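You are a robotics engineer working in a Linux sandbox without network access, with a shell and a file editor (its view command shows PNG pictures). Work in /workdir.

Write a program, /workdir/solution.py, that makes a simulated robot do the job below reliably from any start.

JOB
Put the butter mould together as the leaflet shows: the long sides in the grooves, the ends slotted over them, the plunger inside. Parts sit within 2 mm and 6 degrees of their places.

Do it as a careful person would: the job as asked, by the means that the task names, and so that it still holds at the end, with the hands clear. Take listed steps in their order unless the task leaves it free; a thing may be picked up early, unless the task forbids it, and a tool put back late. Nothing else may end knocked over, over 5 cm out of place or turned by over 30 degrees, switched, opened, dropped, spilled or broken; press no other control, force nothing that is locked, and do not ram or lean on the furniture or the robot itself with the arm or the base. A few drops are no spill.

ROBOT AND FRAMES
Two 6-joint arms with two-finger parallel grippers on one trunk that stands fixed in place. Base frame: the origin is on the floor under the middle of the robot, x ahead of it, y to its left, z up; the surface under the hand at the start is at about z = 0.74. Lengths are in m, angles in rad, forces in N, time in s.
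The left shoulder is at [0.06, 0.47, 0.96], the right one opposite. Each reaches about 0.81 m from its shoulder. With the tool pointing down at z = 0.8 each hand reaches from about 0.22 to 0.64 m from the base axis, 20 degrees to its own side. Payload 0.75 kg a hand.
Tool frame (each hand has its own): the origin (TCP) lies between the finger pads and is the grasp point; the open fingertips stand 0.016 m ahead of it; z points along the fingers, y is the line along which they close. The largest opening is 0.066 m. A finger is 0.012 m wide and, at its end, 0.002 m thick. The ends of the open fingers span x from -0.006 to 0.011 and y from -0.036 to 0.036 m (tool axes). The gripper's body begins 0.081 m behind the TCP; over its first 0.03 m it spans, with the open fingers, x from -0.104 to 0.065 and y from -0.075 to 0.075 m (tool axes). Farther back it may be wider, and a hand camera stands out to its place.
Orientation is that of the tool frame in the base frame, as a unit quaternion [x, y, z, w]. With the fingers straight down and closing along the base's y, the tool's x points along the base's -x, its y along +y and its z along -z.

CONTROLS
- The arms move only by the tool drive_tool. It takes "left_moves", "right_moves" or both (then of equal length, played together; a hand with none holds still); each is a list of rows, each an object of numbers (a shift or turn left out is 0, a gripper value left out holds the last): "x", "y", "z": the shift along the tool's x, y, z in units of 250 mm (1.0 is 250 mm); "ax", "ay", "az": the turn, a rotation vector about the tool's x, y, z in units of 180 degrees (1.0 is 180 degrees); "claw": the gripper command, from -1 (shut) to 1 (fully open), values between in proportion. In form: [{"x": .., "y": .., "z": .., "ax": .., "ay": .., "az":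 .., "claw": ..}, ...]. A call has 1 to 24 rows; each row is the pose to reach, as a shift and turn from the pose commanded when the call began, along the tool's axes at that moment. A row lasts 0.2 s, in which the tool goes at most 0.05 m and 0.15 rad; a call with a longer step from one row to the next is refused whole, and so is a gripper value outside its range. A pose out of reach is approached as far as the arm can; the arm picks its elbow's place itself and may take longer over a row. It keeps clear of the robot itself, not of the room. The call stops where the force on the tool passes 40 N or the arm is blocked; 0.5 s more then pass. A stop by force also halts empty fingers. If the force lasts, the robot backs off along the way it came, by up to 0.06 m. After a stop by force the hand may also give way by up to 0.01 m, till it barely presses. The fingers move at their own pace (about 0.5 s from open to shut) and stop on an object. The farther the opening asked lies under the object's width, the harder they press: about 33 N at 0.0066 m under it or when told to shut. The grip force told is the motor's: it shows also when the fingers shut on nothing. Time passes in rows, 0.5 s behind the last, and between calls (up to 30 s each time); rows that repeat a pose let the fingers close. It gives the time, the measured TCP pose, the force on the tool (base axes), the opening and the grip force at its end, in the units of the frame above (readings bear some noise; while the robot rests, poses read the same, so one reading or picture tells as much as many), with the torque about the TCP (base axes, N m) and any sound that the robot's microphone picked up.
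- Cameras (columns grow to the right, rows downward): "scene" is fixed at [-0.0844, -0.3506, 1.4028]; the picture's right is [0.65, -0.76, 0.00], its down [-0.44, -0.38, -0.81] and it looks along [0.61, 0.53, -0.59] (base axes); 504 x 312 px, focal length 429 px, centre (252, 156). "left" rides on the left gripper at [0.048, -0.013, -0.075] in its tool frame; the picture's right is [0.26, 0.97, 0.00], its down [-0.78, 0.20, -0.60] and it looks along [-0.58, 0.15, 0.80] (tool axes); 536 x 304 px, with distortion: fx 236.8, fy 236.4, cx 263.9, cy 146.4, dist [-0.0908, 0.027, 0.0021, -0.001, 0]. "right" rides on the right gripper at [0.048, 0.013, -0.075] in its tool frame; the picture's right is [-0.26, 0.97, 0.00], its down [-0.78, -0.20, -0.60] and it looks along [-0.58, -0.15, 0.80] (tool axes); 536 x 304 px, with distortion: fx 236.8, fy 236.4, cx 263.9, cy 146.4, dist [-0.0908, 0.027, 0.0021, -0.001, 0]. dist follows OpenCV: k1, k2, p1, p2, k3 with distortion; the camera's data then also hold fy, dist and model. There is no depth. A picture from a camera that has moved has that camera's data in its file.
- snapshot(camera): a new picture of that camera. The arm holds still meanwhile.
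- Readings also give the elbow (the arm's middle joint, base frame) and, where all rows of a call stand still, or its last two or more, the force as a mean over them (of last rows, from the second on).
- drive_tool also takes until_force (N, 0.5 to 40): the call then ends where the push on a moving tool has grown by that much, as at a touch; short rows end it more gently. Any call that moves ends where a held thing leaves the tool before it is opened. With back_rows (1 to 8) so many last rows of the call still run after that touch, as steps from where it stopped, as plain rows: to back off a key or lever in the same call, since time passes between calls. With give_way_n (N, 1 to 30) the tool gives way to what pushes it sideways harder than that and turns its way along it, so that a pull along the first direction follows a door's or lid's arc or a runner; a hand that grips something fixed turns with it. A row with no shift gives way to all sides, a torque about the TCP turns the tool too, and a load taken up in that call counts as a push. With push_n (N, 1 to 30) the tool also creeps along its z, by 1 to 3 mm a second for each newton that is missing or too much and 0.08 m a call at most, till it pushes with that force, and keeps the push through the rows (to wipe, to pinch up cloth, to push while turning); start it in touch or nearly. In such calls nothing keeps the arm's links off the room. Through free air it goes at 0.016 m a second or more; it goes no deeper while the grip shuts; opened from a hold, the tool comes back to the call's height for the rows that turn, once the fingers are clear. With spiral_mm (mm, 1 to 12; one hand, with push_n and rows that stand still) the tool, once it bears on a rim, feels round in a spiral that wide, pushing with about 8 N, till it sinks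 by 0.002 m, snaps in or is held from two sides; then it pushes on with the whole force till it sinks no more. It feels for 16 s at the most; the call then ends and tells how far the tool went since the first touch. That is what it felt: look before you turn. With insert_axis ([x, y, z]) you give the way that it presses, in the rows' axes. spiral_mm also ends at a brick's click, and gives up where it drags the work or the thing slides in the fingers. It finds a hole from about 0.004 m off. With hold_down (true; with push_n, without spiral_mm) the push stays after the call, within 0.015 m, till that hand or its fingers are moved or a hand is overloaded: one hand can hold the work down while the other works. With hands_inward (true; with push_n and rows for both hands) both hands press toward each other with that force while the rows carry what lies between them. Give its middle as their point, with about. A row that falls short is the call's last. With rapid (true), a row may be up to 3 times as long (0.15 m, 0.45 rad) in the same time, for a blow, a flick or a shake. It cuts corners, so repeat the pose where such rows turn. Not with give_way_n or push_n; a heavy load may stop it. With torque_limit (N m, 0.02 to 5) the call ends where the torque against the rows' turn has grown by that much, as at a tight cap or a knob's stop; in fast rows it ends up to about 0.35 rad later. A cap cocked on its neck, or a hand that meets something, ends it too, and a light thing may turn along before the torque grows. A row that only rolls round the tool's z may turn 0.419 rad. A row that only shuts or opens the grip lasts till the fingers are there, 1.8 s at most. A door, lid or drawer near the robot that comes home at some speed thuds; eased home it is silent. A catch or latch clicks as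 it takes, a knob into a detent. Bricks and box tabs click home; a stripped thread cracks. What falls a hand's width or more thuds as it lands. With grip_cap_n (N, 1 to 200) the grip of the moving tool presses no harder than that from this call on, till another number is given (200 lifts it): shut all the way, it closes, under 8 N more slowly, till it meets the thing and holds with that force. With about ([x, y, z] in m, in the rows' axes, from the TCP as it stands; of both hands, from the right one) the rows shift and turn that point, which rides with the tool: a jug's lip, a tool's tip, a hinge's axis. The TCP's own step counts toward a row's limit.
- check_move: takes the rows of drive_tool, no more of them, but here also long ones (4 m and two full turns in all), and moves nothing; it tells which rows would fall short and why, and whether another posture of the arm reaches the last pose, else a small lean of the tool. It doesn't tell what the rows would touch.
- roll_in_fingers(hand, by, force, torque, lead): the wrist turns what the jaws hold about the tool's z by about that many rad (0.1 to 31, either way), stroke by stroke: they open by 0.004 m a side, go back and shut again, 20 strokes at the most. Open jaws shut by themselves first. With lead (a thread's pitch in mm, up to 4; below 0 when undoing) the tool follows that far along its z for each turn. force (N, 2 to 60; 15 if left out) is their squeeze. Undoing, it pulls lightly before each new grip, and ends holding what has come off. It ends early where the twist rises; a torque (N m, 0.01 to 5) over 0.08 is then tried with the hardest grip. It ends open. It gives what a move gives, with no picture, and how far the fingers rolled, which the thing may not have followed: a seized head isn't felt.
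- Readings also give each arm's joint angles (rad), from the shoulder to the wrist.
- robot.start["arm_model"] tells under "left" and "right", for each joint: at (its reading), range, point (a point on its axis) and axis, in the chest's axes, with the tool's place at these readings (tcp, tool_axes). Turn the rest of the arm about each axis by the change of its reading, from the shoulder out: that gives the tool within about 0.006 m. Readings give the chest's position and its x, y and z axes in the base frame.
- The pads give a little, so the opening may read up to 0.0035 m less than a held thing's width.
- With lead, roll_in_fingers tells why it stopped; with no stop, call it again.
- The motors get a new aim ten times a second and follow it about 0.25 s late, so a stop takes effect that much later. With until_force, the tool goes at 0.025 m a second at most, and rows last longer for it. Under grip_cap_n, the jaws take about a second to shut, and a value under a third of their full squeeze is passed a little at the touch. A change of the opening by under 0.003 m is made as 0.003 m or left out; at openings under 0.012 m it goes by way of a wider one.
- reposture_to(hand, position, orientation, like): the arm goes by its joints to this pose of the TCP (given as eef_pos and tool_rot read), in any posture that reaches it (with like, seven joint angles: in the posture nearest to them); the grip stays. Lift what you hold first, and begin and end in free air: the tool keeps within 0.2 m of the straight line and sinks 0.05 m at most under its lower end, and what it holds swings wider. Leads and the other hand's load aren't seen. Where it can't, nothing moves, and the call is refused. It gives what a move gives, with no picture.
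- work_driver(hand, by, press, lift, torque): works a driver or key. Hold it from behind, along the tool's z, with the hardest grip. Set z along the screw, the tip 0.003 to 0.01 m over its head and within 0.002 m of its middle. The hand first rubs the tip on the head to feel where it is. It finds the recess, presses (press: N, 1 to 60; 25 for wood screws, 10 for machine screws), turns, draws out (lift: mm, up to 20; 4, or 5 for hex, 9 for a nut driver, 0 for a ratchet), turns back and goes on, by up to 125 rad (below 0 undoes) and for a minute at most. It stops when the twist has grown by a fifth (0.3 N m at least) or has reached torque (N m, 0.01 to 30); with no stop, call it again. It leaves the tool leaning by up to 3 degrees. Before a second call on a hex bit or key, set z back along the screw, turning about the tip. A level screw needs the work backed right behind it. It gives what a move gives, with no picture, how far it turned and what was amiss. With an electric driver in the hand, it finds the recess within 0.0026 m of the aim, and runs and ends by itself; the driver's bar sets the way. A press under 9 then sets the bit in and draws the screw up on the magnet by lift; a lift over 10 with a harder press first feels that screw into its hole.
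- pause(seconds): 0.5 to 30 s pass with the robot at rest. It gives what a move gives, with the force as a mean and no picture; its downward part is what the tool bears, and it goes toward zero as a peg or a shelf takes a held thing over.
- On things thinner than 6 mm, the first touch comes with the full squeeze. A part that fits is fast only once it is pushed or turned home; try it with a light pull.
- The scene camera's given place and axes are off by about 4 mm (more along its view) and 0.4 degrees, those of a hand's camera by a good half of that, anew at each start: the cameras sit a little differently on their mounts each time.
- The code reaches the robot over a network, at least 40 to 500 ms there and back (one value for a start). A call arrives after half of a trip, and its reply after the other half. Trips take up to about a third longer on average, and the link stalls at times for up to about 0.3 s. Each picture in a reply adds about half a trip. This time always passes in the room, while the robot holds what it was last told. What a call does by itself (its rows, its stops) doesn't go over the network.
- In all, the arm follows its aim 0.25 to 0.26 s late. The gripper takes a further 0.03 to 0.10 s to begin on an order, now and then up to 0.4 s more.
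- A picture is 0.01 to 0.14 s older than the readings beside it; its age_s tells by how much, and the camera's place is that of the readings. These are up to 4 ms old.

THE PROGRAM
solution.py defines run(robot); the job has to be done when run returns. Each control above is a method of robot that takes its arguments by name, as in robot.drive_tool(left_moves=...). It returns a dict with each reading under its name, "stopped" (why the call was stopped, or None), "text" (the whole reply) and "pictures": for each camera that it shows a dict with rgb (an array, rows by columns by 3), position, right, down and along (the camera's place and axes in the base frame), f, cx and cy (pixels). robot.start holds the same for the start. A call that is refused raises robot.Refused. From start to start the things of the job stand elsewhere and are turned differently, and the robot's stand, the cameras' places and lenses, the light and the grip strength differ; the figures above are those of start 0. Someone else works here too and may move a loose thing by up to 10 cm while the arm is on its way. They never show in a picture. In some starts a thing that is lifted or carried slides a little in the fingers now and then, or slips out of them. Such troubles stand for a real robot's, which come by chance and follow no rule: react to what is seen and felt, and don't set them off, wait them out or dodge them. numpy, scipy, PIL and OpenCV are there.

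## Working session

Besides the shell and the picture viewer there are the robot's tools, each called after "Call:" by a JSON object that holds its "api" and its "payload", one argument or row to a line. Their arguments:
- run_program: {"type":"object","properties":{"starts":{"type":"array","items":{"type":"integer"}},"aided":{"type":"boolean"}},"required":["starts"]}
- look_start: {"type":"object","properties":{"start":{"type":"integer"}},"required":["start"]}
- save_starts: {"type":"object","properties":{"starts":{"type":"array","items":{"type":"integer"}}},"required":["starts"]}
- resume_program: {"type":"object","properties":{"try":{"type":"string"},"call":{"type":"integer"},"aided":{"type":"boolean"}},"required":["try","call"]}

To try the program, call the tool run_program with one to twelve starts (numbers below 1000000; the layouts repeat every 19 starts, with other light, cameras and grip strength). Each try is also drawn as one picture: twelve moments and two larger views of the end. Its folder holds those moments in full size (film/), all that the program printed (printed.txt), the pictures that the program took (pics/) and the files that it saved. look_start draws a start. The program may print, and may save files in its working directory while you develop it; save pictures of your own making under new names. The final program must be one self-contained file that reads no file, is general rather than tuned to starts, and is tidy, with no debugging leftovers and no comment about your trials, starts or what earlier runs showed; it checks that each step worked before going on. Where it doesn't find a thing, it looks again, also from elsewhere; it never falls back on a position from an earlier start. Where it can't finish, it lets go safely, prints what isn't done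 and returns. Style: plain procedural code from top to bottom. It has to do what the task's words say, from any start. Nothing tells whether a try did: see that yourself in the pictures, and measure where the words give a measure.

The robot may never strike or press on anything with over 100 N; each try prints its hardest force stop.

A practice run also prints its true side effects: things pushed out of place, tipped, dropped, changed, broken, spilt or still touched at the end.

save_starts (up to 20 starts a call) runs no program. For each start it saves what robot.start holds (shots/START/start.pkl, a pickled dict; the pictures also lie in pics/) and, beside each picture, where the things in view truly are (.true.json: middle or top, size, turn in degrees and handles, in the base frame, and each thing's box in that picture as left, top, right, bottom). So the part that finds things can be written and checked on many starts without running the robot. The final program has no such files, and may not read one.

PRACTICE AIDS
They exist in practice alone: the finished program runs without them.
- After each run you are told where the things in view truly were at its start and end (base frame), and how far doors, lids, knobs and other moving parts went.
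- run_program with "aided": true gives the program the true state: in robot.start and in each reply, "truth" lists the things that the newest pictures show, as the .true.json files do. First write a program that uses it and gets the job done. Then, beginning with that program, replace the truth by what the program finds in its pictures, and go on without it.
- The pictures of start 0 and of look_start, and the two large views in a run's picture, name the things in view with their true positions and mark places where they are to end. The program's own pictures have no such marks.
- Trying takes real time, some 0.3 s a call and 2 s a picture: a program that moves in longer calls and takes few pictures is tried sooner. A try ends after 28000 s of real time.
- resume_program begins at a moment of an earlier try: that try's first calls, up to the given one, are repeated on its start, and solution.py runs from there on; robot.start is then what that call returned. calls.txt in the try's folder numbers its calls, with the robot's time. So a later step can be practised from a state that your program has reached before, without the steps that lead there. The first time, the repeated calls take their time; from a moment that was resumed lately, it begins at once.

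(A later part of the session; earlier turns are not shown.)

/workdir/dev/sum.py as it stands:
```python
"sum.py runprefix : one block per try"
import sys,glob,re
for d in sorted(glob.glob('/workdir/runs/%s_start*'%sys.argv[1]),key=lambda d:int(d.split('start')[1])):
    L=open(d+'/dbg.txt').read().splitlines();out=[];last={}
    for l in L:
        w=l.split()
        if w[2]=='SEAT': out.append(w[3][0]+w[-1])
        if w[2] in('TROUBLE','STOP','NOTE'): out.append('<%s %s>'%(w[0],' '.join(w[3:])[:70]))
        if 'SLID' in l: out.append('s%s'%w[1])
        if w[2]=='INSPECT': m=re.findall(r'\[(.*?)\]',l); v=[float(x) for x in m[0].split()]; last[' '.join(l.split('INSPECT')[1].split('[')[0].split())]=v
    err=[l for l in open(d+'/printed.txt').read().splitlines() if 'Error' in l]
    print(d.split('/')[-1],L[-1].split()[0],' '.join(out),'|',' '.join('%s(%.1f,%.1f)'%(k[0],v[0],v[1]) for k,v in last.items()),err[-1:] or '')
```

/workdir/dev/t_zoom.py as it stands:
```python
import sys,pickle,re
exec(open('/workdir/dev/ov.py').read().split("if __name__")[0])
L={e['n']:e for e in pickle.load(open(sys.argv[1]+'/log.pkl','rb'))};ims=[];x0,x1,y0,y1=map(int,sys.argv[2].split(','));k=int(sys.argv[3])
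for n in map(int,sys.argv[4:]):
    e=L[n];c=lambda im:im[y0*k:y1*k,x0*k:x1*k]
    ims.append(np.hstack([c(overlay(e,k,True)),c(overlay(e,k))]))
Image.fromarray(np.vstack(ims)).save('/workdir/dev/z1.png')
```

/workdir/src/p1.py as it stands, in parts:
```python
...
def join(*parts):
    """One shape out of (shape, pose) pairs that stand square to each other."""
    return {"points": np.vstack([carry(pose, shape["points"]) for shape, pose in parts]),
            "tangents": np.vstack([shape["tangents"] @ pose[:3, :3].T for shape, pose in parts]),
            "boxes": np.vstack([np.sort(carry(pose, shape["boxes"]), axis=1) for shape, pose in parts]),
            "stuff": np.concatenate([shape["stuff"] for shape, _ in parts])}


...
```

Call:
{"api": "run_program", "payload": {
  "starts": [3,4,6,7,8,10,11,12,13,17],
  "aided": true
}}

```text
start 3: the program ran to its end; ended at 968 s after 567 calls; force stops 0; side effects: none; picture: runs/028_start3/film.png
truly, at the start (base frame, m): butter mould base middle [0.459, 0.114, 0.751], turned 48.0 degrees; long mould side middle [0.496, 0.619, 0.778], turned 18.0 degrees; short mould end middle [0.655, -0.172, 0.774], turned -39.0 degrees; long mould side middle [0.514, 0.566, 0.778], turned 18.0 degrees; short mould end middle [0.62, -0.216, 0.774], turned -39.0 degrees; butter mould plunger middle [0.595, 0.422, 0.783], turned -9.0 degrees; new flame crown middle [0.5, -0.43, 0.747], turned -90.0 degrees; draining block middle [0.638, -0.194, 0.75], turned -129.0 degrees; knurled brass nut middle [0.46, -0.55, 0.746], turned -90.0 degrees; enamel burner cap middle [0.64, -0.42, 0.744], turned -90.0 degrees
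truly, at the end (base frame, m): butter mould base middle [0.452, 0.12, 0.751], turned 46.0 degrees; long mould side middle [0.428, 0.143, 0.785], turned -134.0 degrees; short mould end middle [0.414, 0.08, 0.788], turned 137.0 degrees; long mould side middle [0.476, 0.097, 0.785], turned -134.0 degrees; short mould end middle [0.49, 0.16, 0.789], turned 137.0 degrees; butter mould plunger middle [0.453, 0.121, 0.805], turned 47.0 degrees; knurled brass nut middle [0.46, -0.55, 0.746], turned -90.0 degrees; new flame crown middle [0.5, -0.43, 0.747], turned -90.0 degrees; burnt flame crown middle [0.46, -0.64, 0.747], turned -90.0 degrees; pan support middle [0.6, -0.56, 0.759], turned -90.0 degrees; enamel burner cap middle [0.64, -0.42, 0.744], turned -90.0 degrees
Trouble: the left arm was stopped: stopped in row 7 (left hand): the held thing left the tool; the commanded pose is now the measured one
Trouble: the plunger has slid in the fingers
Trouble: the plunger has slid in the fingers
Trouble: the plunger has slid in the fingers
Trouble: the left arm was stopped: stopped in row 5 (left hand): the held thing left the tool; the commanded pose is now the measured one
Trouble: the plunger isn't where it was
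Trouble: the plunger is out of reach
Trouble: the plunger is out of reach
Trouble: the plunger is out of reach
Trouble: the plunger is out of reach
Trouble: the plunger is out of reach
Trouble: the plunger is out of reach
Not done. Still to be put in: plunger
cpu 72 s, pictures 179

start 4: the program ran to its end; ended at 865 s after 461 calls; force stops 0; side effects: none; picture: runs/028_start4/film.png
truly, at the start (base frame, m): butter mould base middle [0.506, 0.12, 0.751], turned -179.0 degrees; long mould side middle [0.567, 0.561, 0.778], turned -13.0 degrees; short mould end middle [0.606, -0.138, 0.774], turned -13.0 degrees; long mould side middle [0.555, 0.506, 0.778], turned -13.0 degrees; short mould end middle [0.594, -0.193, 0.774], turned -13.0 degrees; butter mould plunger middle [0.609, 0.353, 0.783], turned -101.0 degrees; draining block middle [0.6, -0.166, 0.75], turned -103.0 degrees; draining block middle [0.561, 0.534, 0.75], turned -103.0 degrees
truly, at the end (base frame, m): butter mould base middle [0.461, 0.159, 0.751], turned -180.0 degrees; long mould side middle [0.461, 0.126, 0.785], turned 0.0 degrees; short mould end middle [0.406, 0.159, 0.789], turned -90.0 degrees; long mould side middle [0.461, 0.192, 0.785], turned 0.0 degrees; short mould end middle [0.517, 0.16, 0.788], turned -90.0 degrees; butter mould plunger middle [0.462, 0.159, 0.805], turned -180.0 degrees; draining block middle [0.561, 0.533, 0.75], turned -102.0 degrees
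The mould is together.
cpu 41 s, pictures 160

start 6: the program ran to its end; ended at 667 s after 330 calls; force stops 0; side effects: none; picture: runs/028_start6/film.png
truly, at the start (base frame, m): butter mould base middle [0.525, 0.199, 0.751], turned -125.0 degrees; long mould side middle [0.45, 0.672, 0.778], turned -27.0 degrees; short mould end middle [0.459, 0.014, 0.774], turned -7.0 degrees; long mould side middle [0.424, 0.622, 0.778], turned -27.0 degrees; short mould end middle [0.453, -0.041, 0.774], turned -7.0 degrees; butter mould plunger middle [0.483, 0.459, 0.783], turned 157.0 degrees; draining block middle [0.456, -0.013, 0.75], turned -97.0 degrees; draining block middle [0.437, 0.647, 0.75], turned -117.0 degrees; leaflet middle [0.79, 0.179, 0.873], turned -84.0 degrees
truly, at the end (base frame, m): butter mould base middle [0.525, 0.198, 0.751], turned -125.0 degrees; long mould side middle [0.552, 0.179, 0.785], turned 55.0 degrees; short mould end middle [0.494, 0.152, 0.792], turned -35.0 degrees; long mould side middle [0.498, 0.216, 0.789], turned 55.0 degrees; short mould end middle [0.557, 0.243, 0.789], turned 145.0 degrees; butter mould plunger middle [0.525, 0.197, 0.805], turned 55.0 degrees; knurled brass nut middle [0.46, -0.45, 0.746], turned -90.0 degrees; burnt flame crown middle [0.46, -0.54, 0.747], turned -90.0 degrees; draining block middle [0.436, 0.645, 0.75], turned -117.0 degrees; new flame crown middle [0.5, -0.33, 0.747], turned -90.0 degrees; pan support middle [0.6, -0.46, 0.759], turned -90.0 degrees
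Trouble: the left arm was stopped: stopped in row 1 (left hand): the held thing left the tool; the commanded pose is now the measured one
Trouble: the plunger has slid in the fingers
The mould is together.
cpu 80 s, pictures 105

start 7: the program ran to its end; ended at 618 s after 355 calls; force stops 0; side effects: none; picture: runs/028_start7/film.png
truly, at the start (base frame, m): butter mould base middle [0.492, 0.083, 0.751], turned -16.0 degrees; long mould side middle [0.585, 0.498, 0.778], turned 39.0 degrees; short mould end middle [0.561, -0.131, 0.774], turned -7.0 degrees; long mould side middle [0.62, 0.455, 0.778], turned 39.0 degrees; short mould end middle [0.554, -0.187, 0.774], turned -7.0 degrees; butter mould plunger middle [0.511, 0.23, 0.783], turned -9.0 degrees; draining block middle [0.558, -0.159, 0.75], turned -97.0 degrees; new flame crown middle [0.55, -0.48, 0.747], turned -90.0 degrees
truly, at the end (base frame, m): butter mould base middle [0.411, 0.119, 0.751], turned -15.0 degrees; long mould side middle [0.419, 0.151, 0.785], turned -15.0 degrees; short mould end middle [0.358, 0.133, 0.788], turned 75.0 degrees; long mould side middle [0.402, 0.087, 0.785], turned -15.0 degrees; short mould end middle [0.464, 0.104, 0.789], turned 75.0 degrees; butter mould plunger middle [0.41, 0.12, 0.805], turned -15.0 degrees; new flame crown middle [0.55, -0.48, 0.747], turned -90.0 degrees; knurled brass nut middle [0.51, -0.6, 0.746], turned -90.0 degrees; burnt flame crown middle [0.51, -0.69, 0.747], turned -90.0 degrees; pan support middle [0.65, -0.61, 0.759], turned -90.0 degrees; enamel burner cap middle [0.69, -0.47, 0.744], turned -90.0 degrees
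Trouble: the plunger has moved
The mould is together.
cpu 29 s, pictures 115

start 8: the program ran to its end; ended at 1842 s after 912 calls; force stops 0; side effects: none; picture: runs/028_start8/film.png
truly, at the start (base frame, m): butter mould base middle [0.484, 0.12, 0.751], turned -153.0 degrees; long mould side middle [0.539, 0.702, 0.778], turned -17.0 degrees; short mould end middle [0.618, -0.075, 0.774], turned -2.0 degrees; long mould side middle [0.522, 0.648, 0.778], turned -17.0 degrees; short mould end middle [0.616, -0.131, 0.774], turned -2.0 degrees; butter mould plunger middle [0.458, 0.489, 0.783], turned 179.0 degrees; burnt flame crown middle [0.46, -0.54, 0.747], turned -90.0 degrees; knurled brass nut middle [0.46, -0.45, 0.746], turned -90.0 degrees; pan support middle [0.6, -0.46, 0.759], turned -90.0 degrees
truly, at the end (base frame, m): butter mould base middle [0.468, 0.131, 0.751], turned -153.0 degrees; long mould side middle [0.483, 0.101, 0.785], turned 27.0 degrees; short mould end middle [0.418, 0.105, 0.788], turned 117.0 degrees; long mould side middle [0.452, 0.159, 0.785], turned 27.0 degrees; short mould end middle [0.517, 0.155, 0.788], turned 117.0 degrees; butter mould plunger middle [0.467, 0.131, 0.805], turned 27.0 degrees; draining block middle [0.53, 0.673, 0.75], turned -106.0 degrees
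Trouble: the left arm was stopped: stopped in row 6 (left hand): the held thing left the tool; the commanded pose is now the measured one
Trouble: the parts don't sit well yet
Trouble: the parts don't sit well yet
The mould is together.
cpu 107 s, pictures 318

start 10: the program ran to its end; ended at 886 s after 527 calls; force stops 0; side effects: none; picture: runs/028_start10/film.png
truly, at the start (base frame, m): butter mould base middle [0.496, 0.063, 0.751], turned -146.0 degrees; long mould side middle [0.527, 0.551, 0.778], turned -23.0 degrees; short mould end middle [0.567, -0.191, 0.774], turned 27.0 degrees; long mould side middle [0.505, 0.5, 0.778], turned -23.0 degrees; short mould end middle [0.593, -0.24, 0.774], turned 27.0 degrees; butter mould plunger middle [0.535, 0.374, 0.783], turned -118.0 degrees; draining block middle [0.516, 0.525, 0.75], turned -113.0 degrees; draining block middle [0.58, -0.215, 0.75], turned -63.0 degrees; new flame crown middle [0.5, -0.43, 0.747], turned -90.0 degrees
truly, at the end (base frame, m): butter mould base middle [0.445, 0.11, 0.751], turned -145.0 degrees; long mould side middle [0.464, 0.083, 0.785], turned 35.0 degrees; short mould end middle [0.489, 0.141, 0.789], turned 126.0 degrees; long mould side middle [0.425, 0.136, 0.788], turned 36.0 degrees; short mould end middle [0.595, -0.244, 0.775], turned 28.0 degrees; butter mould plunger middle [0.535, 0.374, 0.783], turned -118.0 degrees; draining block middle [0.516, 0.525, 0.75], turned -113.0 degrees
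Trouble: the base has moved
Trouble: the base has moved
Trouble: the base has moved
Trouble: the base has moved
Trouble: the base has moved
Trouble: the base has moved
Trouble: the base has moved
Trouble: the base has moved
Trouble: the long 1 can't be put in with this grip
Trouble: the end 1 can't be put in with this grip
Trouble: the end rack has moved
Trouble: the end rack has moved
Not done. Still to be put in: end, plunger
cpu 115 s, pictures 170

start 11: the program ran to its end; ended at 640 s after 314 calls; force stops 0; side effects: none; picture: runs/028_start11/film.png
truly, at the start (base frame, m): butter mould base middle [0.52, 0.123, 0.751], turned -150.0 degrees; long mould side middle [0.534, 0.541, 0.778], turned 15.0 degrees; short mould end middle [0.631, -0.07, 0.774], turned -24.0 degrees; long mould side middle [0.549, 0.487, 0.778], turned 15.0 degrees; short mould end middle [0.608, -0.121, 0.774], turned -24.0 degrees; butter mould plunger middle [0.549, 0.365, 0.783], turned 3.0 degrees; draining block middle [0.62, -0.096, 0.75], turned -114.0 degrees; new flame crown middle [0.5, -0.43, 0.747], turned -90.0 degrees; enamel burner cap middle [0.64, -0.42, 0.744], turned -90.0 degrees; leaflet middle [0.816, 0.238, 0.873], turned -89.0 degrees; draining block middle [0.542, 0.514, 0.75], turned -75.0 degrees; knurled brass nut middle [0.46, -0.55, 0.746], turned -90.0 degrees
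truly, at the end (base frame, m): butter mould base middle [0.481, 0.152, 0.751], turned -150.0 degrees; long mould side middle [0.464, 0.181, 0.785], turned 30.0 degrees; short mould end middle [0.432, 0.124, 0.789], turned 120.0 degrees; long mould side middle [0.497, 0.123, 0.785], turned 30.0 degrees; short mould end middle [0.528, 0.18, 0.788], turned 120.0 degrees; butter mould plunger middle [0.48, 0.152, 0.805], turned 30.0 degrees; knurled brass nut middle [0.46, -0.55, 0.746], turned -90.0 degrees; new flame crown middle [0.5, -0.43, 0.747], turned -90.0 degrees; burnt flame crown middle [0.46, -0.64, 0.747], turned -90.0 degrees; pan support middle [0.6, -0.56, 0.759], turned -90.0 degrees; enamel burner cap middle [0.64, -0.42, 0.744], turned -90.0 degrees
The mould is together.
cpu 32 s, pictures 102

start 12: the program ran to its end; ended at 456 s after 263 calls; force stops 0; side effects: none; picture: runs/028_start12/film.png
truly, at the start (base frame, m): butter mould base middle [0.52, 0.154, 0.751], turned 99.0 degrees; long mould side middle [0.473, 0.693, 0.778], turned 6.0 degrees; short mould end middle [0.478, -0.038, 0.774], turned 7.0 degrees; long mould side middle [0.48, 0.637, 0.778], turned 6.0 degrees; short mould end middle [0.484, -0.094, 0.774], turned 7.0 degrees; butter mould plunger middle [0.515, 0.467, 0.783], turned -138.0 degrees; draining block middle [0.481, -0.066, 0.75], turned -83.0 degrees; new flame crown middle [0.5, -0.33, 0.747], turned -90.0 degrees; knurled brass nut middle [0.46, -0.45, 0.746], turned -90.0 degrees; enamel burner cap middle [0.64, -0.32, 0.744], turned -90.0 degrees
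truly, at the end (base frame, m): butter mould base middle [0.481, 0.181, 0.751], turned 99.0 degrees; long mould side middle [0.448, 0.176, 0.785], turned -81.0 degrees; short mould end middle [0.472, 0.236, 0.788], turned -171.0 degrees; long mould side middle [0.513, 0.187, 0.785], turned -81.0 degrees; short mould end middle [0.489, 0.127, 0.788], turned -171.0 degrees; butter mould plunger middle [0.48, 0.182, 0.805], turned -81.0 degrees; knurled brass nut middle [0.46, -0.45, 0.746], turned -90.0 degrees; burnt flame crown middle [0.46, -0.54, 0.747], turned -90.0 degrees; new flame crown middle [0.5, -0.33, 0.747], turned -90.0 degrees; pan support middle [0.6, -0.46, 0.759], turned -90.0 degrees; enamel burner cap middle [0.64, -0.32, 0.744], turned -90.0 degrees
The mould is together.
cpu 22 s, pictures 80

start 13: the program ran to its end; ended at 763 s after 478 calls; force stops 0; side effects: none; picture: runs/028_start13/film.png
truly, at the start (base frame, m): butter mould base middle [0.511, 0.136, 0.751], turned 108.0 degrees; long mould side middle [0.57, 0.561, 0.778], turned 3.0 degrees; short mould end middle [0.421, -0.092, 0.774], turned 20.0 degrees; long mould side middle [0.573, 0.505, 0.778], turned 3.0 degrees; short mould end middle [0.44, -0.144, 0.774], turned 20.0 degrees; butter mould plunger middle [0.521, 0.329, 0.783], turned -73.0 degrees; draining block middle [0.431, -0.118, 0.75], turned -70.0 degrees; new flame crown middle [0.5, -0.43, 0.747], turned -90.0 degrees
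truly, at the end (base frame, m): butter mould base middle [0.427, 0.165, 0.751], turned 108.0 degrees; long mould side middle [0.396, 0.154, 0.785], turned -72.0 degrees; short mould end middle [0.411, 0.217, 0.788], turned -161.0 degrees; long mould side middle [0.458, 0.175, 0.785], turned -72.0 degrees; short mould end middle [0.444, 0.113, 0.788], turned -162.0 degrees; butter mould plunger middle [0.362, 0.381, 0.783], turned -117.0 degrees; knurled brass nut middle [0.46, -0.55, 0.746], turned -90.0 degrees; new flame crown middle [0.5, -0.43, 0.747], turned -90.0 degrees; draining block middle [0.572, 0.533, 0.75], turned -87.0 degrees; pan support middle [0.6, -0.56, 0.759], turned -90.0 degrees; enamel burner cap middle [0.64, -0.42, 0.744], turned -90.0 degrees
Trouble: the fingers missed the base
Trouble: the fingers missed the base
Trouble: the plunger has slid in the fingers
Trouble: the plunger has slid in the fingers
Trouble: the plunger has slid in the fingers
Trouble: the plunger has slid in the fingers
Trouble: the plunger has slid in the fingers
Trouble: the plunger has slid in the fingers
Trouble: the plunger has slid in the fingers
Trouble: the plunger has slid in the fingers
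Trouble: the plunger has slid in the fingers
Trouble: the plunger has slid in the fingers
Not done. Still to be put in: plunger
cpu 54 s, pictures 142

start 17: the program ran to its end; ended at 683 s after 307 calls; force stops 0; side effects: none; picture: runs/028_start17/film.png
truly, at the start (base frame, m): butter mould base middle [0.526, 0.188, 0.751], turned 21.0 degrees; long mould side middle [0.462, 0.578, 0.778], turned 40.0 degrees; short mould end middle [0.677, -0.193, 0.774], turned -34.0 degrees; long mould side middle [0.498, 0.534, 0.778], turned 40.0 degrees; short mould end middle [0.646, -0.239, 0.774], turned -34.0 degrees; butter mould plunger middle [0.608, 0.454, 0.783], turned 87.0 degrees; burnt flame crown middle [0.46, -0.64, 0.747], turned -90.0 degrees; knurled brass nut middle [0.46, -0.55, 0.746], turned -90.0 degrees; pan support middle [0.6, -0.56, 0.759], turned -90.0 degrees
truly, at the end (base frame, m): butter mould base middle [0.49, 0.212, 0.751], turned 22.0 degrees; long mould side middle [0.477, 0.242, 0.788], turned 22.0 degrees; short mould end middle [0.677, -0.193, 0.774], turned -34.0 degrees; long mould side middle [0.351, 0.075, 0.77], turned -54.0 degrees; short mould end middle [0.646, -0.239, 0.774], turned -34.0 degrees; butter mould plunger middle [0.608, 0.454, 0.783], turned 87.0 degrees; knurled brass nut middle [0.46, -0.55, 0.746], turned -90.0 degrees; new flame crown middle [0.5, -0.43, 0.747], turned -90.0 degrees; burnt flame crown middle [0.46, -0.64, 0.747], turned -90.0 degrees; pan support middle [0.6, -0.56, 0.759], turned -90.0 degrees; enamel burner cap middle [0.64, -0.42, 0.744], turned -90.0 degrees
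Trouble: the base has moved
Trouble: the base has moved
Trouble: the base has moved
Trouble: the base has moved
Trouble: the base has moved
Trouble: the base has moved
Trouble: the base has moved
Trouble: the base has moved
Trouble: the base has moved
Trouble: the base has moved
Trouble: the base has moved
Trouble: the base has moved
Not done. Still to be put in: long, end, end, plunger
cpu 112 s, pictures 93
```

```bash
cd /workdir; python dev/sum.py 028 | cut -c1-900
```

```text
028_start3 c567 sp10 l-1.7 sp20 sp21 l0.4 sp36 e-0.1 sp66 e24.9 e25.1 e-0.2 <c268 stopped in row 7 (left hand): the held thing left the tool; the comman> <c268 the left arm was stopped: stopped in row 7 (left hand): the held thing> <c278 found plunger [544.3 384.4 738.4 | 3.29 -1.23 62.20]> sp97 <c299 the plunger has slid in the fingers> sp101 sp102 <c315 the plunger has slid in the fingers> sp105 <c327 the plunger has slid in the fingers> sp108 sp111 sp112 sp113 p-0.7 <c369 true up end 2 [ 0.45 -0.74 0. ]> <c383 true up end 2 [0.27 0.16 0. ]> <c403 true up end 1 [ 0.42 -0.2 0. ]> <c415 true up end 1 [0.64 0.02 0. ]> sp137 <c431 high plunger> <c439 stopped in row 5 (left hand): the held thing left the tool; the comman> <c439 the left arm was stopped: stopped in row 5 (left hand): the held thing> <c449 found plunger [691.8 23.5 812.7 | 44.78 -72.43 -83.04]> <c463 the plunger isn't where i
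028_start4 c461 sp16 l3.8 sp19 l6.7 l6.5 l0.1 sp37 l0.9 e24.2 e46.4 sp78 e34.8 e-0.7 sp102 e25.6 e0.6 sp138 sp145 p0.3 sp150 <c437 true up end 2 [ 0.51 -1.37 0. ]> | l(0.2,-0.1) l(0.2,0.3) e(0.4,-0.7) e(0.0,-0.2) p(1.1,0.0) 
028_start6 c330 <c17 stopped in row 1 (left hand): the held thing left the tool; the comman> <c17 the left arm was stopped: stopped in row 1 (left hand): the held thing> <c27 found long 2 [422.3 625.8 748.5 | -0.04 -0.84 154.07]> sp13 sp20 l2.6 sp21 sp29 l-0.0 sp33 sp49 e2.1 sp51 sp63 e2.8 sp71 <c222 the plunger has slid in the fingers> sp74 p-0.4 <c266 true up end 1 [-1.88 0.22 0. ]> sp91 <c290 true up end 2 [-0.54 0.01 0. ]> <c302 true up end 2 [-0.49 0.03 0. ]> <c316 true up end 1 [-1.68 -0.03 0. ]> sp104 | l(-0.4,-1.6) l(0.0,-0.5) e(-0.6,0.2) e(-1.4,-0.2) p(-1.2,-0.0) 
028_start7 c355 l0.2 l-0.1 e-0.1 e0.6 <c227 the plunger has moved> sp87 p0.9 <c285 true up end 1 [-0.79 0.29 0. ]> <c299 true up end 1 [-0.77 0.24 0. ]> <c317 true up end 1 [-0.75 0.16 0. ]> <c335 true up end 1 [-0.73 -0.12 0. ]> | l(-0.5,-0.7) l(-0.9,-0.6) e(-0.6,0.2) e(-0.8,-0.1) p(-1.0,1.1) 
028_start8 c912 l6.4 l6.6 sp26 l3.4 sp27 <c88 stopped in row 6 (left hand): the held thing left the tool; the comman> <c88 the left arm was stopped: stopped in row 6 (left hand): the held thing> <c98 found long 1 [534.1 696.3 748.0 | 0.44 -0.28 -17.58]> l-0.2 sp62 e23.5 e24.2 e10.4 sp81 sp87 e3.1 sp111 p-0.2 <c356 true up end 1 [0.69 0.74 0. ]> <c372 true up end 2 [ 0.69 -0.44 0. ]> <c392 true up end 2 [ 0.15 -0.3 0. ]> <c404 true up end 2 [ 0.22 -0.28 0. ]> <c418 true up end 2 [ 0.49 -0.31 0. ]> <c430 true up end 2 [ 0.45 -0.32 0. ]> <c444 true up end 1 [0.59 0.36 0. ]> <c464 true up end 1 [0.51 0.35 0. ]> <c476 true up end 1 [0.41 0.35 0. ]> <c488 true up end 1 [0.77 0.38 0. ]> <c502 the parts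 don't sit well yet> <c516 true up end 1 [0.85 0.42 0. ]> <c542 true up end 1 [-0.12 0.23 0. ]> <c556 true up end 1 [-0.27 0.24 0. ]> <c570 true up end 1 [-0.27 0.17 0. ]> <c586 true up end 1 [-0.
028_start10 c527 l6.5 sp22 l4.3 sp25 l2.7 sp26 sp32 <c95 the base has moved> sp37 <c109 the base has moved> sp41 <c123 the base has moved> <c137 the base has moved> <c154 the base has moved> <c168 the base has moved> sp58 <c184 the base has moved> sp63 <c206 the base has moved> sp69 sp71 <c226 the long 1 can't be put in with this grip> sp73 sp84 l2.9 sp93 sp100 e23.4 e25.2 sp113 sp116 e29.3 sp126 <c390 the end 1 can't be put in with this grip> sp128 sp135 e25.8 e26.3 sp158 e22.0 sp159 sp159 <c499 the end rack has moved> sp165 sp165 <c525 the end rack has moved> | l(-1.5,-0.4) l(-0.8,0.3) e(0.1,1.1) 
028_start11 c314 l6.7 l1.0 l1.6 sp37 e1.0 e0.8 sp96 sp100 p0.5 sp101 | l(-0.3,-0.0) l(-0.5,-0.0) e(-0.3,-0.3) e(0.2,0.6) p(-0.8,-0.2) 
028_start12 c263 sp12 l-1.0 l-0.5 sp44 e-0.4 sp61 e-0.1 p-0.2 | l(-0.3,-0.2) l(0.2,0.2) e(0.0,-0.3) e(-0.6,-0.4) p(0.5,-0.4) 
028_start13 c478 <c14 the fingers missed the base> <c31 the fingers missed the base> sp19 l5.8 l6.0 l5.5 l-0.8 sp47 l-0.4 sp65 sp70 sp71 e0.4 sp90 sp94 sp100 e-0.5 sp114 <c361 the plunger has slid in the fingers> sp117 <c373 the plunger has slid in the fingers> sp120 <c385 the plunger has slid in the fingers> sp123 <c397 the plunger has slid in the fingers> sp126 <c409 the plunger has slid in the fingers> sp129 <c421 the plunger has slid in the fingers> sp132 <c433 the plunger has slid in the fingers> sp135 <c445 the plunger has slid in the fingers> sp138 <c457 the plunger has slid in the fingers> sp141 <c469 the plunger has slid in the fingers> | l(-0.1,-0.2) l(0.5,0.0) e(0.1,-0.5) e(0.4,-0.4) 
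028_start17 c307 sp19 l3.5 sp23 l3.5 sp24 <c88 the base has moved> <c102 the base has moved> <c127 the base has moved> <c141 the base has moved> <c157 the base has moved> l8.3 <c181 the base has moved> <c198 the base has moved> <c218 the base has moved> <c242 the base has moved> <c259 the base has moved> <c276 the base has moved> <c298 the base has moved> | l(-0.9,0.5) 
```

```bash
cd /workdir && sed -n '/fit_in long/,/TROUBLE/p' runs/028_start17/dbg.txt | head -64 | cut -c1-165
```

```text
c31 p11 CHECKPOINT fit_in long 1
c33 p12 sight left base ok fits 1 m0.97 s162 z1.3 moved [0.3 1.0 -0.0 | 0.00 -0.01 -0.48]
c33 p12 part long 1 ok e0.93 s110 moved [-0.1 0.2 0.1 | 0.25 -0.03 -0.04] true-est [-7.  4.  0.] tilt 0
c35 p13 sight left base ok fits 1 m0.96 s160 z1.0 moved [0.2 0.1 -0.0 | 0.00 -0.00 0.09]
c35 p13 part long 1 ok e0.89 s90 moved [-0.1 0.2 0.0 | 0.20 0.01 0.00] true-est [-7.  3.  0.] tilt 0
c37 p14 sight left base ok fits 1 m0.99 s147 z0.5 moved [0.4 -0.5 -0.0 | 0.00 -0.00 -0.20]
c37 p14 part long 1 ok e0.86 s99 moved [-0.0 0.1 0.1 | 0.12 -0.01 0.01] true-est [-8.  3.  1.] tilt 1
c37 p14 HOVER 0 [ 0.76  1.71  9.13  0.   -0.04  0.06]
c43 p15 sight left base ok fits 1 m0.98 s135 z0.6 moved [0.3 -0.2 -0.0 | 0.00 -0.00 -0.04]
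c43 p15 part long 1 ok e0.88 s99 moved [-0.1 0.1 0.1 | 0.05 0.02 -0.06] true-est [-9.  3.  0.] tilt 1
c43 p15 HOVER 5 [ 0.47  0.9   7.86 -0.11  0.2   0.09]
c45 p16 sight left base ok fits 1 m0.99 s133 z0.4 moved [0.1 -0.2 0.0 | 0.00 0.00 -0.01]
c45 p16 part long 1 ok e0.86 s93 moved [-0.0 0.1 0.1 | 0.03 -0.02 -0.08] true-est [-8.  2.  0.] tilt 1
c45 p16 HOVER 6 [-0.03  0.68  8.81  0.12 -0.11 -0.08]
c47 p17 sight left base ok fits 1 m0.99 s134 z0.4 moved [0.1 -0.1 -0.0 | 0.00 0.00 -0.01]
c47 p17 part long 1 ok e0.90 s97 moved [-0.0 0.1 0.1 | 0.02 0.02 -0.06] true-est [-8.  3.  0.] tilt 1
c47 p17 HOVER 7 [ 0.37  0.7   9.83  0.16  0.31 -0.01]
c49 p18 sight left base ok fits 1 m0.98 s135 z0.2 moved [-0.0 -0.0 0.0 | 0.00 -0.00 0.00]
c49 p18 part long 1 ok e0.87 s93 moved [0.0 0.1 0.2 | 0.04 -0.04 -0.05] true-est [-9.  3.  1.] tilt 1
c49 p18 HOVER 8 [-0.56  0.65 10.94  0.01 -0.32 -0.06]
c50 p18 DOWN 6.9 [-0.76  0.44  6.54 -0.02 -0.33  0.03] [ 0.   -0.32]
c51 p18 DOWN 2.9 [-0.52  0.24  6.24 -0.02 -0.33  0.02] [ 0.38 -0.32]
c52 p18 DOWN -1.1 [ 1.01  0.47  3.7  -0.19 -0.1   0.04] [ 0.38 -0.32]
c54 p19 sight left base ok fits 1 m0.98 s125 z0.5 moved [0.3 -0.3 0.0 | 0.00 -0.00 0.09]
c54 p19 part long 1 SLID(0.54/54) e0.86 s83 moved [-1.9 0.1 -0.2 | 0.11 2.82 -0.06] true-est [-9.  2. -1.] tilt 3
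c54 p19 END [-1.06  0.42  3.53 -0.17  2.66 -0.07]
c54 p19 SEAT long 1 3.5
c56 p20 sight left base ok fits 1 m1.00 s159 z0.6 moved [-0.2 0.1 0.0 | -0.00 -0.00 -0.05]
c56 p20 part long 1 ok e0.89 s100 moved [-0.1 -0.2 -0.0 | -0.20 0.05 -0.01] true-est [-9.  3.  0.] tilt 3
c58 p21 sight left base ok fits 1 m0.99 s127 z0.6 moved [-0.0 -0.0 0.0 | 0.00 -0.00 0.07]
c58 p21 part long 1 ok e0.85 s84 moved [-0.0 -0.1 0.0 | -0.14 0.02 0.01] true-est [-9.  3. -0.] tilt 0
c58 p21 HOVER 0 [ 0.47 -1.97 11.01 -0.34 -0.01  0.09]
c60 p22 sight left base ok fits 1 m0.98 s128 z0.4 moved [-0.1 -0.1 0.0 | 0.00 -0.00 0.03]
c60 p22 part long 1 ok e0.85 s79 moved [-0.0 0.0 0.0 | 0.01 -0.01 -0.02] true-est [-8.  3. -0.] tilt 0
c60 p22 HOVER 1 [-0.38  0.05  8.12 -0.13  0.13  0.1 ]
c61 p22 DOWN 4.1 [-0.47 -0.19  6.83 -0.14  0.08  0.01] [0. 0.]
c62 p22 DOWN 0.1 [ 0.67 -0.59  4.61 -0.28 -0.13  0.03] [0. 0.]
c64 p23 sight left base ok fits 1 m0.96 s123 z0.4 moved [0.0 -0.4 0.0 | 0.00 -0.00 0.03]
c64 p23 part long 1 SLID(0.38/45) e0.88 s82 moved [-1.5 0.2 -1.0 | 0.21 2.68 -0.12] true-est [-9.  3. -0.] tilt 3
c64 p23 END [-0.75 -0.25  3.46 -0.06  2.62 -0.02]
c64 p23 SEAT long 1 3.5
c67 p23 CHECKPOINT inspect
c69 p24 sight left base ok fits 1 m0.88 s338 z0.9 moved [0.7 -0.3 -0.0 | 0.00 -0.00 -0.15]
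c69 p24 part long 1 SLID(0.55/75) e0.90 s96 moved [-1.4 0.2 3.0 | -0.41 2.21 0.01] true-est [-8.  4.  3.] tilt 3
c69 p24 VIEW long 1 0.90 [-2.04  0.45  3.   -0.39  2.21  0.04]
c71 p25 sight left base ok fits 1 m0.95 s295 z2.6 moved [0.4 1.1 -0.0 | -0.00 0.00 -0.37]
c71 p25 part long 1 ok e0.93 s84 moved [0.6 0.7 0.1 | -0.04 0.02 -0.62] true-est [-8.  2.  3.] tilt 3
c71 p25 VIEW long 1 0.93 [ 0.28  1.12  0.1  -0.04  0.03 -0.67]
c71 p25 INSPECT long 1 [-0.94  0.52  1.6  -0.09  0.69 -0.02] [-0.9 33.6 15.0 | 0.00 0.00 0.00]
c71 p25 CHECKPOINT fetch long 2
c71 p25 CHECKPOINT take long 2
c73 p26 sight left long rack ok fits 1 m0.96 s135 z1.7 moved [1.1 -0.9 -0.0 | -0.01 -0.00 -0.09]
c73 p26 part long 2 ok e0.95 s99 moved [0.0 -0.2 0.2 | -0.38 -0.10 0.01] true-est [-6.  1. -0.] tilt 0
c73 p26 GRIP long 2 left [-20.0 0.0 42.0 | 0.00 180.00 0.00] at [504.3 532.9 748.0 | -0.03 -0.03 40.57]
c75 p27 sight left long rack ok fits 1 m0.97 s159 z1.5 moved [-0.4 0.5 0.0 | -0.01 -0.00 -0.01]
c77 p28 sight left long rack ok fits 1 m0.97 s193 z1.7 moved [-1.0 0.7 0.0 | 0.00 -0.01 0.02]
c79 p29 sight left long rack ok fits 1 m0.97 s190 z0.5 moved [-0.1 0.1 0.0 | -0.00 -0.00 -0.00]
c82 p30 part long 2 ok e0.94 s133 moved [0.6 0.7 0.5 | 0.75 -0.24 0.13] true-est [-5.  1.  1.] tilt 1
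c82 p30 CHECKPOINT fit_in long 2
c84 p31 sight left base ok fits 2 m0.85 s119 z1.1 moved [-1.5 0.5 0.0 | 0.00 -0.00 -0.21]
c84 p31 part long 2 ok e0.86 s98 moved [-0.1 0.1 -0.0 | 0.12 0.02 0.06] true-est [-9.  3. -0.] tilt 0
c86 p32 sight left base ok fits 5 m0.75 s142 z1.1 moved [0.1 -0.8 0.0 | 0.01 -0.00 0.16]
c86 p32 part long 2 ok e0.90 s94 moved [-0.1 0.0 -0.0 | 0.02 0.03 0.00] true-est [-9.  3. -1.] tilt 1
c88 p33 sight left base FAILED fits 5 m0.53 s61 z1.1 moved [-0.0 -0.0 0.0 | -0.00 -0.00 -0.00]
```

```bash
cd /workdir && cat > dev/t_long.py <<'EOF'
"t_long.py kind runprefixes: last hover + END of every attempt"
import sys,glob,re
kind=sys.argv[1]
for pre in sys.argv[2:]:
  for d in sorted(glob.glob('/workdir/runs/%s_start*'%pre)):
    hov=None;downs=[];looks=[]
    for l in open(d+'/dbg.txt'):
        w=l.split(); v=lambda:[float(x) for x in re.findall(r'\[(.*?)\]',l)[0].split()]
        if w[2]=='HOVER': hov=v();cnt=w[3];downs=[];looks=[]
        if w[2]=='DOWN': downs.append(v())
        if w[2]=='LOOK': looks.append(v())
        if w[2]=='END': end=v()
        if w[2]=='SEAT' and w[3]==kind:
            f=lambda a,i:' '.join('%5.1f'%a[k] for k in i)
            print(d.split('/')[-1].replace('_start','/').ljust(7),w[1].ljust(5),'n%-2s'%cnt,'hov',f(hov,(0,1,5)),'| d1',f((looks or downs or [hov])[-1 if looks else 0],(0,1,2)),'| end',f(end,(0,1,2,3,4,5)))
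EOF
python dev/t_long.py long 028 022 019; python dev/t_zoom.py runs/028_start17 170,430,20,200 3 24
```

```text
028/10  p15   n3  hov  -0.3   0.4   0.3 | d1   0.2  -0.4   7.8 | end   0.5  -0.0   6.5  -0.2   0.0   0.2
028/10  p22   n7  hov  -0.0   0.3   0.2 | d1  -0.0  -0.4   7.6 | end  -0.3   0.1   4.3   0.1   2.2  -0.0
028/10  p25   n0  hov   0.3  -0.3   0.2 | d1  -0.0  -0.8   6.1 | end  -0.2   0.5   2.7   0.4   2.2   0.1
028/10  p84   n4  hov  -0.5   0.1   0.2 | d1  -0.3  -0.8   7.2 | end  -1.2   0.3   2.9   0.2   1.3  -0.1
028/11  p15   n2  hov   0.5  -0.2  -0.1 | d1   0.4  -0.6   7.0 | end   1.1  -1.0   6.7  -0.3  -0.3   0.0
028/11  p20   n3  hov   0.7  -0.1  -0.1 | d1   0.3  -0.4   6.5 | end   1.2  -0.4   1.0   0.1  -0.5   0.1
028/11  p31   n1  hov  -0.5  -0.1  -0.2 | d1  -1.2  -0.3   6.7 | end   0.7  -0.0   1.6   0.3  -0.1  -0.3
028/12  p17   n7  hov   0.2   0.4  -0.2 | d1  -0.6   0.5   5.9 | end   1.8   0.6  -1.0   0.4  -0.1  -0.3
028/12  p30   n3  hov   0.2   0.4   0.3 | d1  -0.6   0.1   6.1 | end   0.7   0.4  -0.5   0.2  -0.1  -0.0
028/13  p23   n5  hov  -0.9  -0.0   0.0 | d1   0.5   0.7   6.8 | end  -0.6  -0.7   5.8  -0.4  -0.1   0.0
028/13  p28   n5  hov  -0.3   0.4   0.2 | d1   0.8   1.0   7.2 | end   1.3   1.0   6.0   0.1  -0.2   0.2
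028/13  p33   n3  hov  -0.1   0.3  -0.1 | d1   0.7   0.1   7.0 | end  -1.3   0.2   5.5   0.1  -0.0  -0.1
028/13  p40   n4  hov  -0.8   0.2   0.2 | d1   0.6  -0.0   6.3 | end   1.1   0.2  -0.8   0.1  -0.4   0.0
028/13  p58   n4  hov  -0.6  -0.2  -0.2 | d1   0.3   0.1   6.5 | end   0.4  -0.0  -0.4   0.2  -0.5  -0.4
028/17  p19   n8  hov  -0.6   0.7  -0.1 | d1  -0.8   0.4   6.5 | end  -1.1   0.4   3.5  -0.2   2.7  -0.1
028/17  p23   n1  hov  -0.4   0.1   0.1 | d1  -0.5  -0.2   6.8 | end  -0.8  -0.2   3.5  -0.1   2.6  -0.0
028/17  p58   n2  hov  -0.0   0.0  -0.1 | d1   0.2  -0.9   8.7 | end   0.4  -0.9   8.3  -0.3  -0.1  -0.2
028/3   p12   n3  hov  -0.5  -0.2  -0.1 | d1   0.7   0.1   4.7 | end  -0.4   0.0  -1.7   0.3  -0.2  -0.2
028/3   p29   n9  hov  -0.5  -0.3  -0.2 | d1   0.4   0.2   6.2 | end  -0.2  -0.5   0.4   0.0  -0.4  -0.2
028/4   p16   n3  hov  -0.0   0.1  -0.1 | d1  -0.7   0.4   6.9 | end  -1.8   0.5   3.8  -0.2   2.8  -0.1
028/4   p22   n4  hov  -0.3  -0.3   0.1 | d1  -0.4  -0.6   6.9 | end  -0.2  -0.5   6.7  -0.2  -0.0   0.1
028/4   p26   n4  hov   0.8   0.1  -0.1 | d1   0.6  -0.1   7.4 | end   0.3   0.6   6.5   0.0   0.1   0.1
028/4   p30   n1  hov   0.5  -0.1  -0.0 | d1   1.6  -0.2   6.3 | end   1.1   0.5   0.1  -0.2  -0.4  -0.1
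028/4   p42   n3  hov   0.2  -0.4   0.2 | d1  -0.3  -0.2   7.0 | end  -0.3   0.6   0.9   0.3   0.2   0.1
028/6   p20   n6  hov  -0.5  -0.4  -0.0 | d1  -0.0   0.2   7.0 | end   0.5   0.1   2.6  -0.6  -2.0  -0.2
028/6   p32   n3  hov  -0.5   0.4   0.1 | d1  -0.8  -1.3   7.3 | end   0.7   0.4  -0.0  -0.5   0.1   0.3
028/7   p16   n5  hov   0.0  -0.2  -0.3 | d1  -0.3  -0.5   7.0 | end   1.0  -0.3   0.2  -0.1  -0.5  -0.1
028/7   p27   n2  hov  -0.3   0.2  -0.3 | d1  -1.0   0.7   5.9 | end   0.8  -0.2  -0.1  -0.1  -0.4  -0.2
028/8   p19   n7  hov   0.1  -0.2  -0.1 | d1   0.1   0.1   6.7 | end  -0.8   0.6   6.4   0.2   0.3   0.0
028/8   p22   n0  hov   0.6   0.2  -0.1 | d1  -0.7   0.2   6.9 | end  -1.4   0.5   6.6   0.2   0.0   0.0
028/8   p26   n1  hov   0.3   0.1   0.2 | d1  -0.3   0.6   6.5 | end  -0.5   0.8   3.4   0.5   2.7  -0.1
028/8   p45   n2  hov   0.5   0.2   0.1 | d1  -0.1   0.6   5.7 | end  -0.2   0.2  -0.2  -0.2   0.2  -0.0
022/0   p12   n10 hov  -2.2   4.2   0.5 | d1   1.0  -0.2   4.1 | end   1.5  -0.4   3.2  -0.0  -2.5  -0.1
022/0   p32   n6  hov  -0.2  -0.2   0.1 | d1   0.9   0.1   5.4 | end  -0.2   0.1   0.8   0.2  -0.0  -0.0
022/11  p13   n0  hov   0.3   0.2   0.0 | d1   0.3   0.1   5.1 | end   0.5  -0.5   1.3  -0.1  -0.1   0.1
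022/11  p26   n3  hov   0.5   0.4  -0.2 | d1  -0.2   0.0   6.9 | end   0.0  -0.8   0.3  -0.3  -0.5  -0.2
022/17  p18   n5  hov  -0.7   0.4   0.2 | d1  -0.6  -0.3   6.4 | end  -0.6  -0.0   1.1  -0.1   0.1  -0.1
022/17  p35   n9  hov   0.9   0.2  -0.2 | d1  -0.5  -0.4   6.5 | end  -0.8   0.1   0.6   0.1   0.3  -0.3
022/3   p11   n6  hov  -0.7  -0.3   0.1 | d1   0.3   0.6   6.4 | end  -0.2  -0.2  -0.4   0.4  -0.3  -0.3
022/3   p23   n3  hov  -0.3   0.2  -0.1 | d1   0.7   0.6   7.4 | end  -0.4   0.6   2.2   0.3   0.1  -0.1
022/6   p15   n5  hov  -0.1   0.6  -0.1 | d1  -0.1  -0.6   6.4 | end  -0.0  -0.2   0.4  -0.0   0.1  -0.2
022/6   p27   n4  hov   0.3   0.5   0.1 | d1   0.0  -0.3   7.3 | end   0.4  -0.5  -1.1  -0.1  -0.1  -0.0
019/0   p11   n3  hov  -0.7  -0.4   0.1 | d1   0.1  -1.6   6.2 | end   0.1  -1.0   0.0  -0.4  -0.2   0.4
019/0   p21   n11 hov  -0.7  -0.7  -0.2 | d1   0.1  -0.9   5.8 | end   0.1  -1.0   0.0  -0.4  -0.2   0.4
019/0   p36   n7  hov  -0.8  -0.5  -0.2 | d1   0.1   0.5   7.1 | end   0.1  -1.0   0.0  -0.4  -0.2   0.4
019/1   p19   n3  hov   0.3  -0.3  -0.1 | d1   0.4   0.1   7.6 | end   0.1  -1.0   0.0  -0.4  -0.2   0.4
019/1   p30   n3  hov   0.7  -0.1  -0.0 | d1   0.8   0.5   6.9 | end   0.1  -1.0   0.0  -0.4  -0.2   0.4
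019/2   p17   n0  hov   0.5   0.3   0.0 | d1   0.2  -0.5   4.2 | end   0.1  -1.0   0.0  -0.4  -0.2   0.4
019/2   p28   n2  hov  -0.3   0.1   0.1 | d1  -0.1   0.1   5.6 | end   0.1  -1.0   0.0  -0.4  -0.2   0.4
019/3   p11   n4  hov  -0.4   0.0  -0.1 | d1   1.0   0.3   5.2 | end   0.1  -1.0   0.0  -0.4  -0.2   0.4
019/3   p25   n9  hov  -0.9  -0.1  -0.1 | d1   0.0   0.7   6.4 | end   0.1  -1.0   0.0  -0.4  -0.2   0.4
019/4   p17   n1  hov  -0.4  -0.0   0.3 | d1   0.1   0.3   5.7 | end   0.1  -1.0   0.0  -0.4  -0.2   0.4
019/4   p29   n6  hov  -0.9   0.6  -0.2 | d1  -0.4  -0.3   6.7 | end   0.1  -1.0   0.0  -0.4  -0.2   0.4
019/5   p14   n2  hov  -0.5   0.2  -0.3 | d1   0.5   0.1   6.4 | end   0.1  -1.0   0.0  -0.4  -0.2   0.4
019/5   p26   n6  hov  -0.6  -0.0  -0.3 | d1   0.7   0.6   7.2 | end   0.1  -1.0   0.0  -0.4  -0.2   0.4
```

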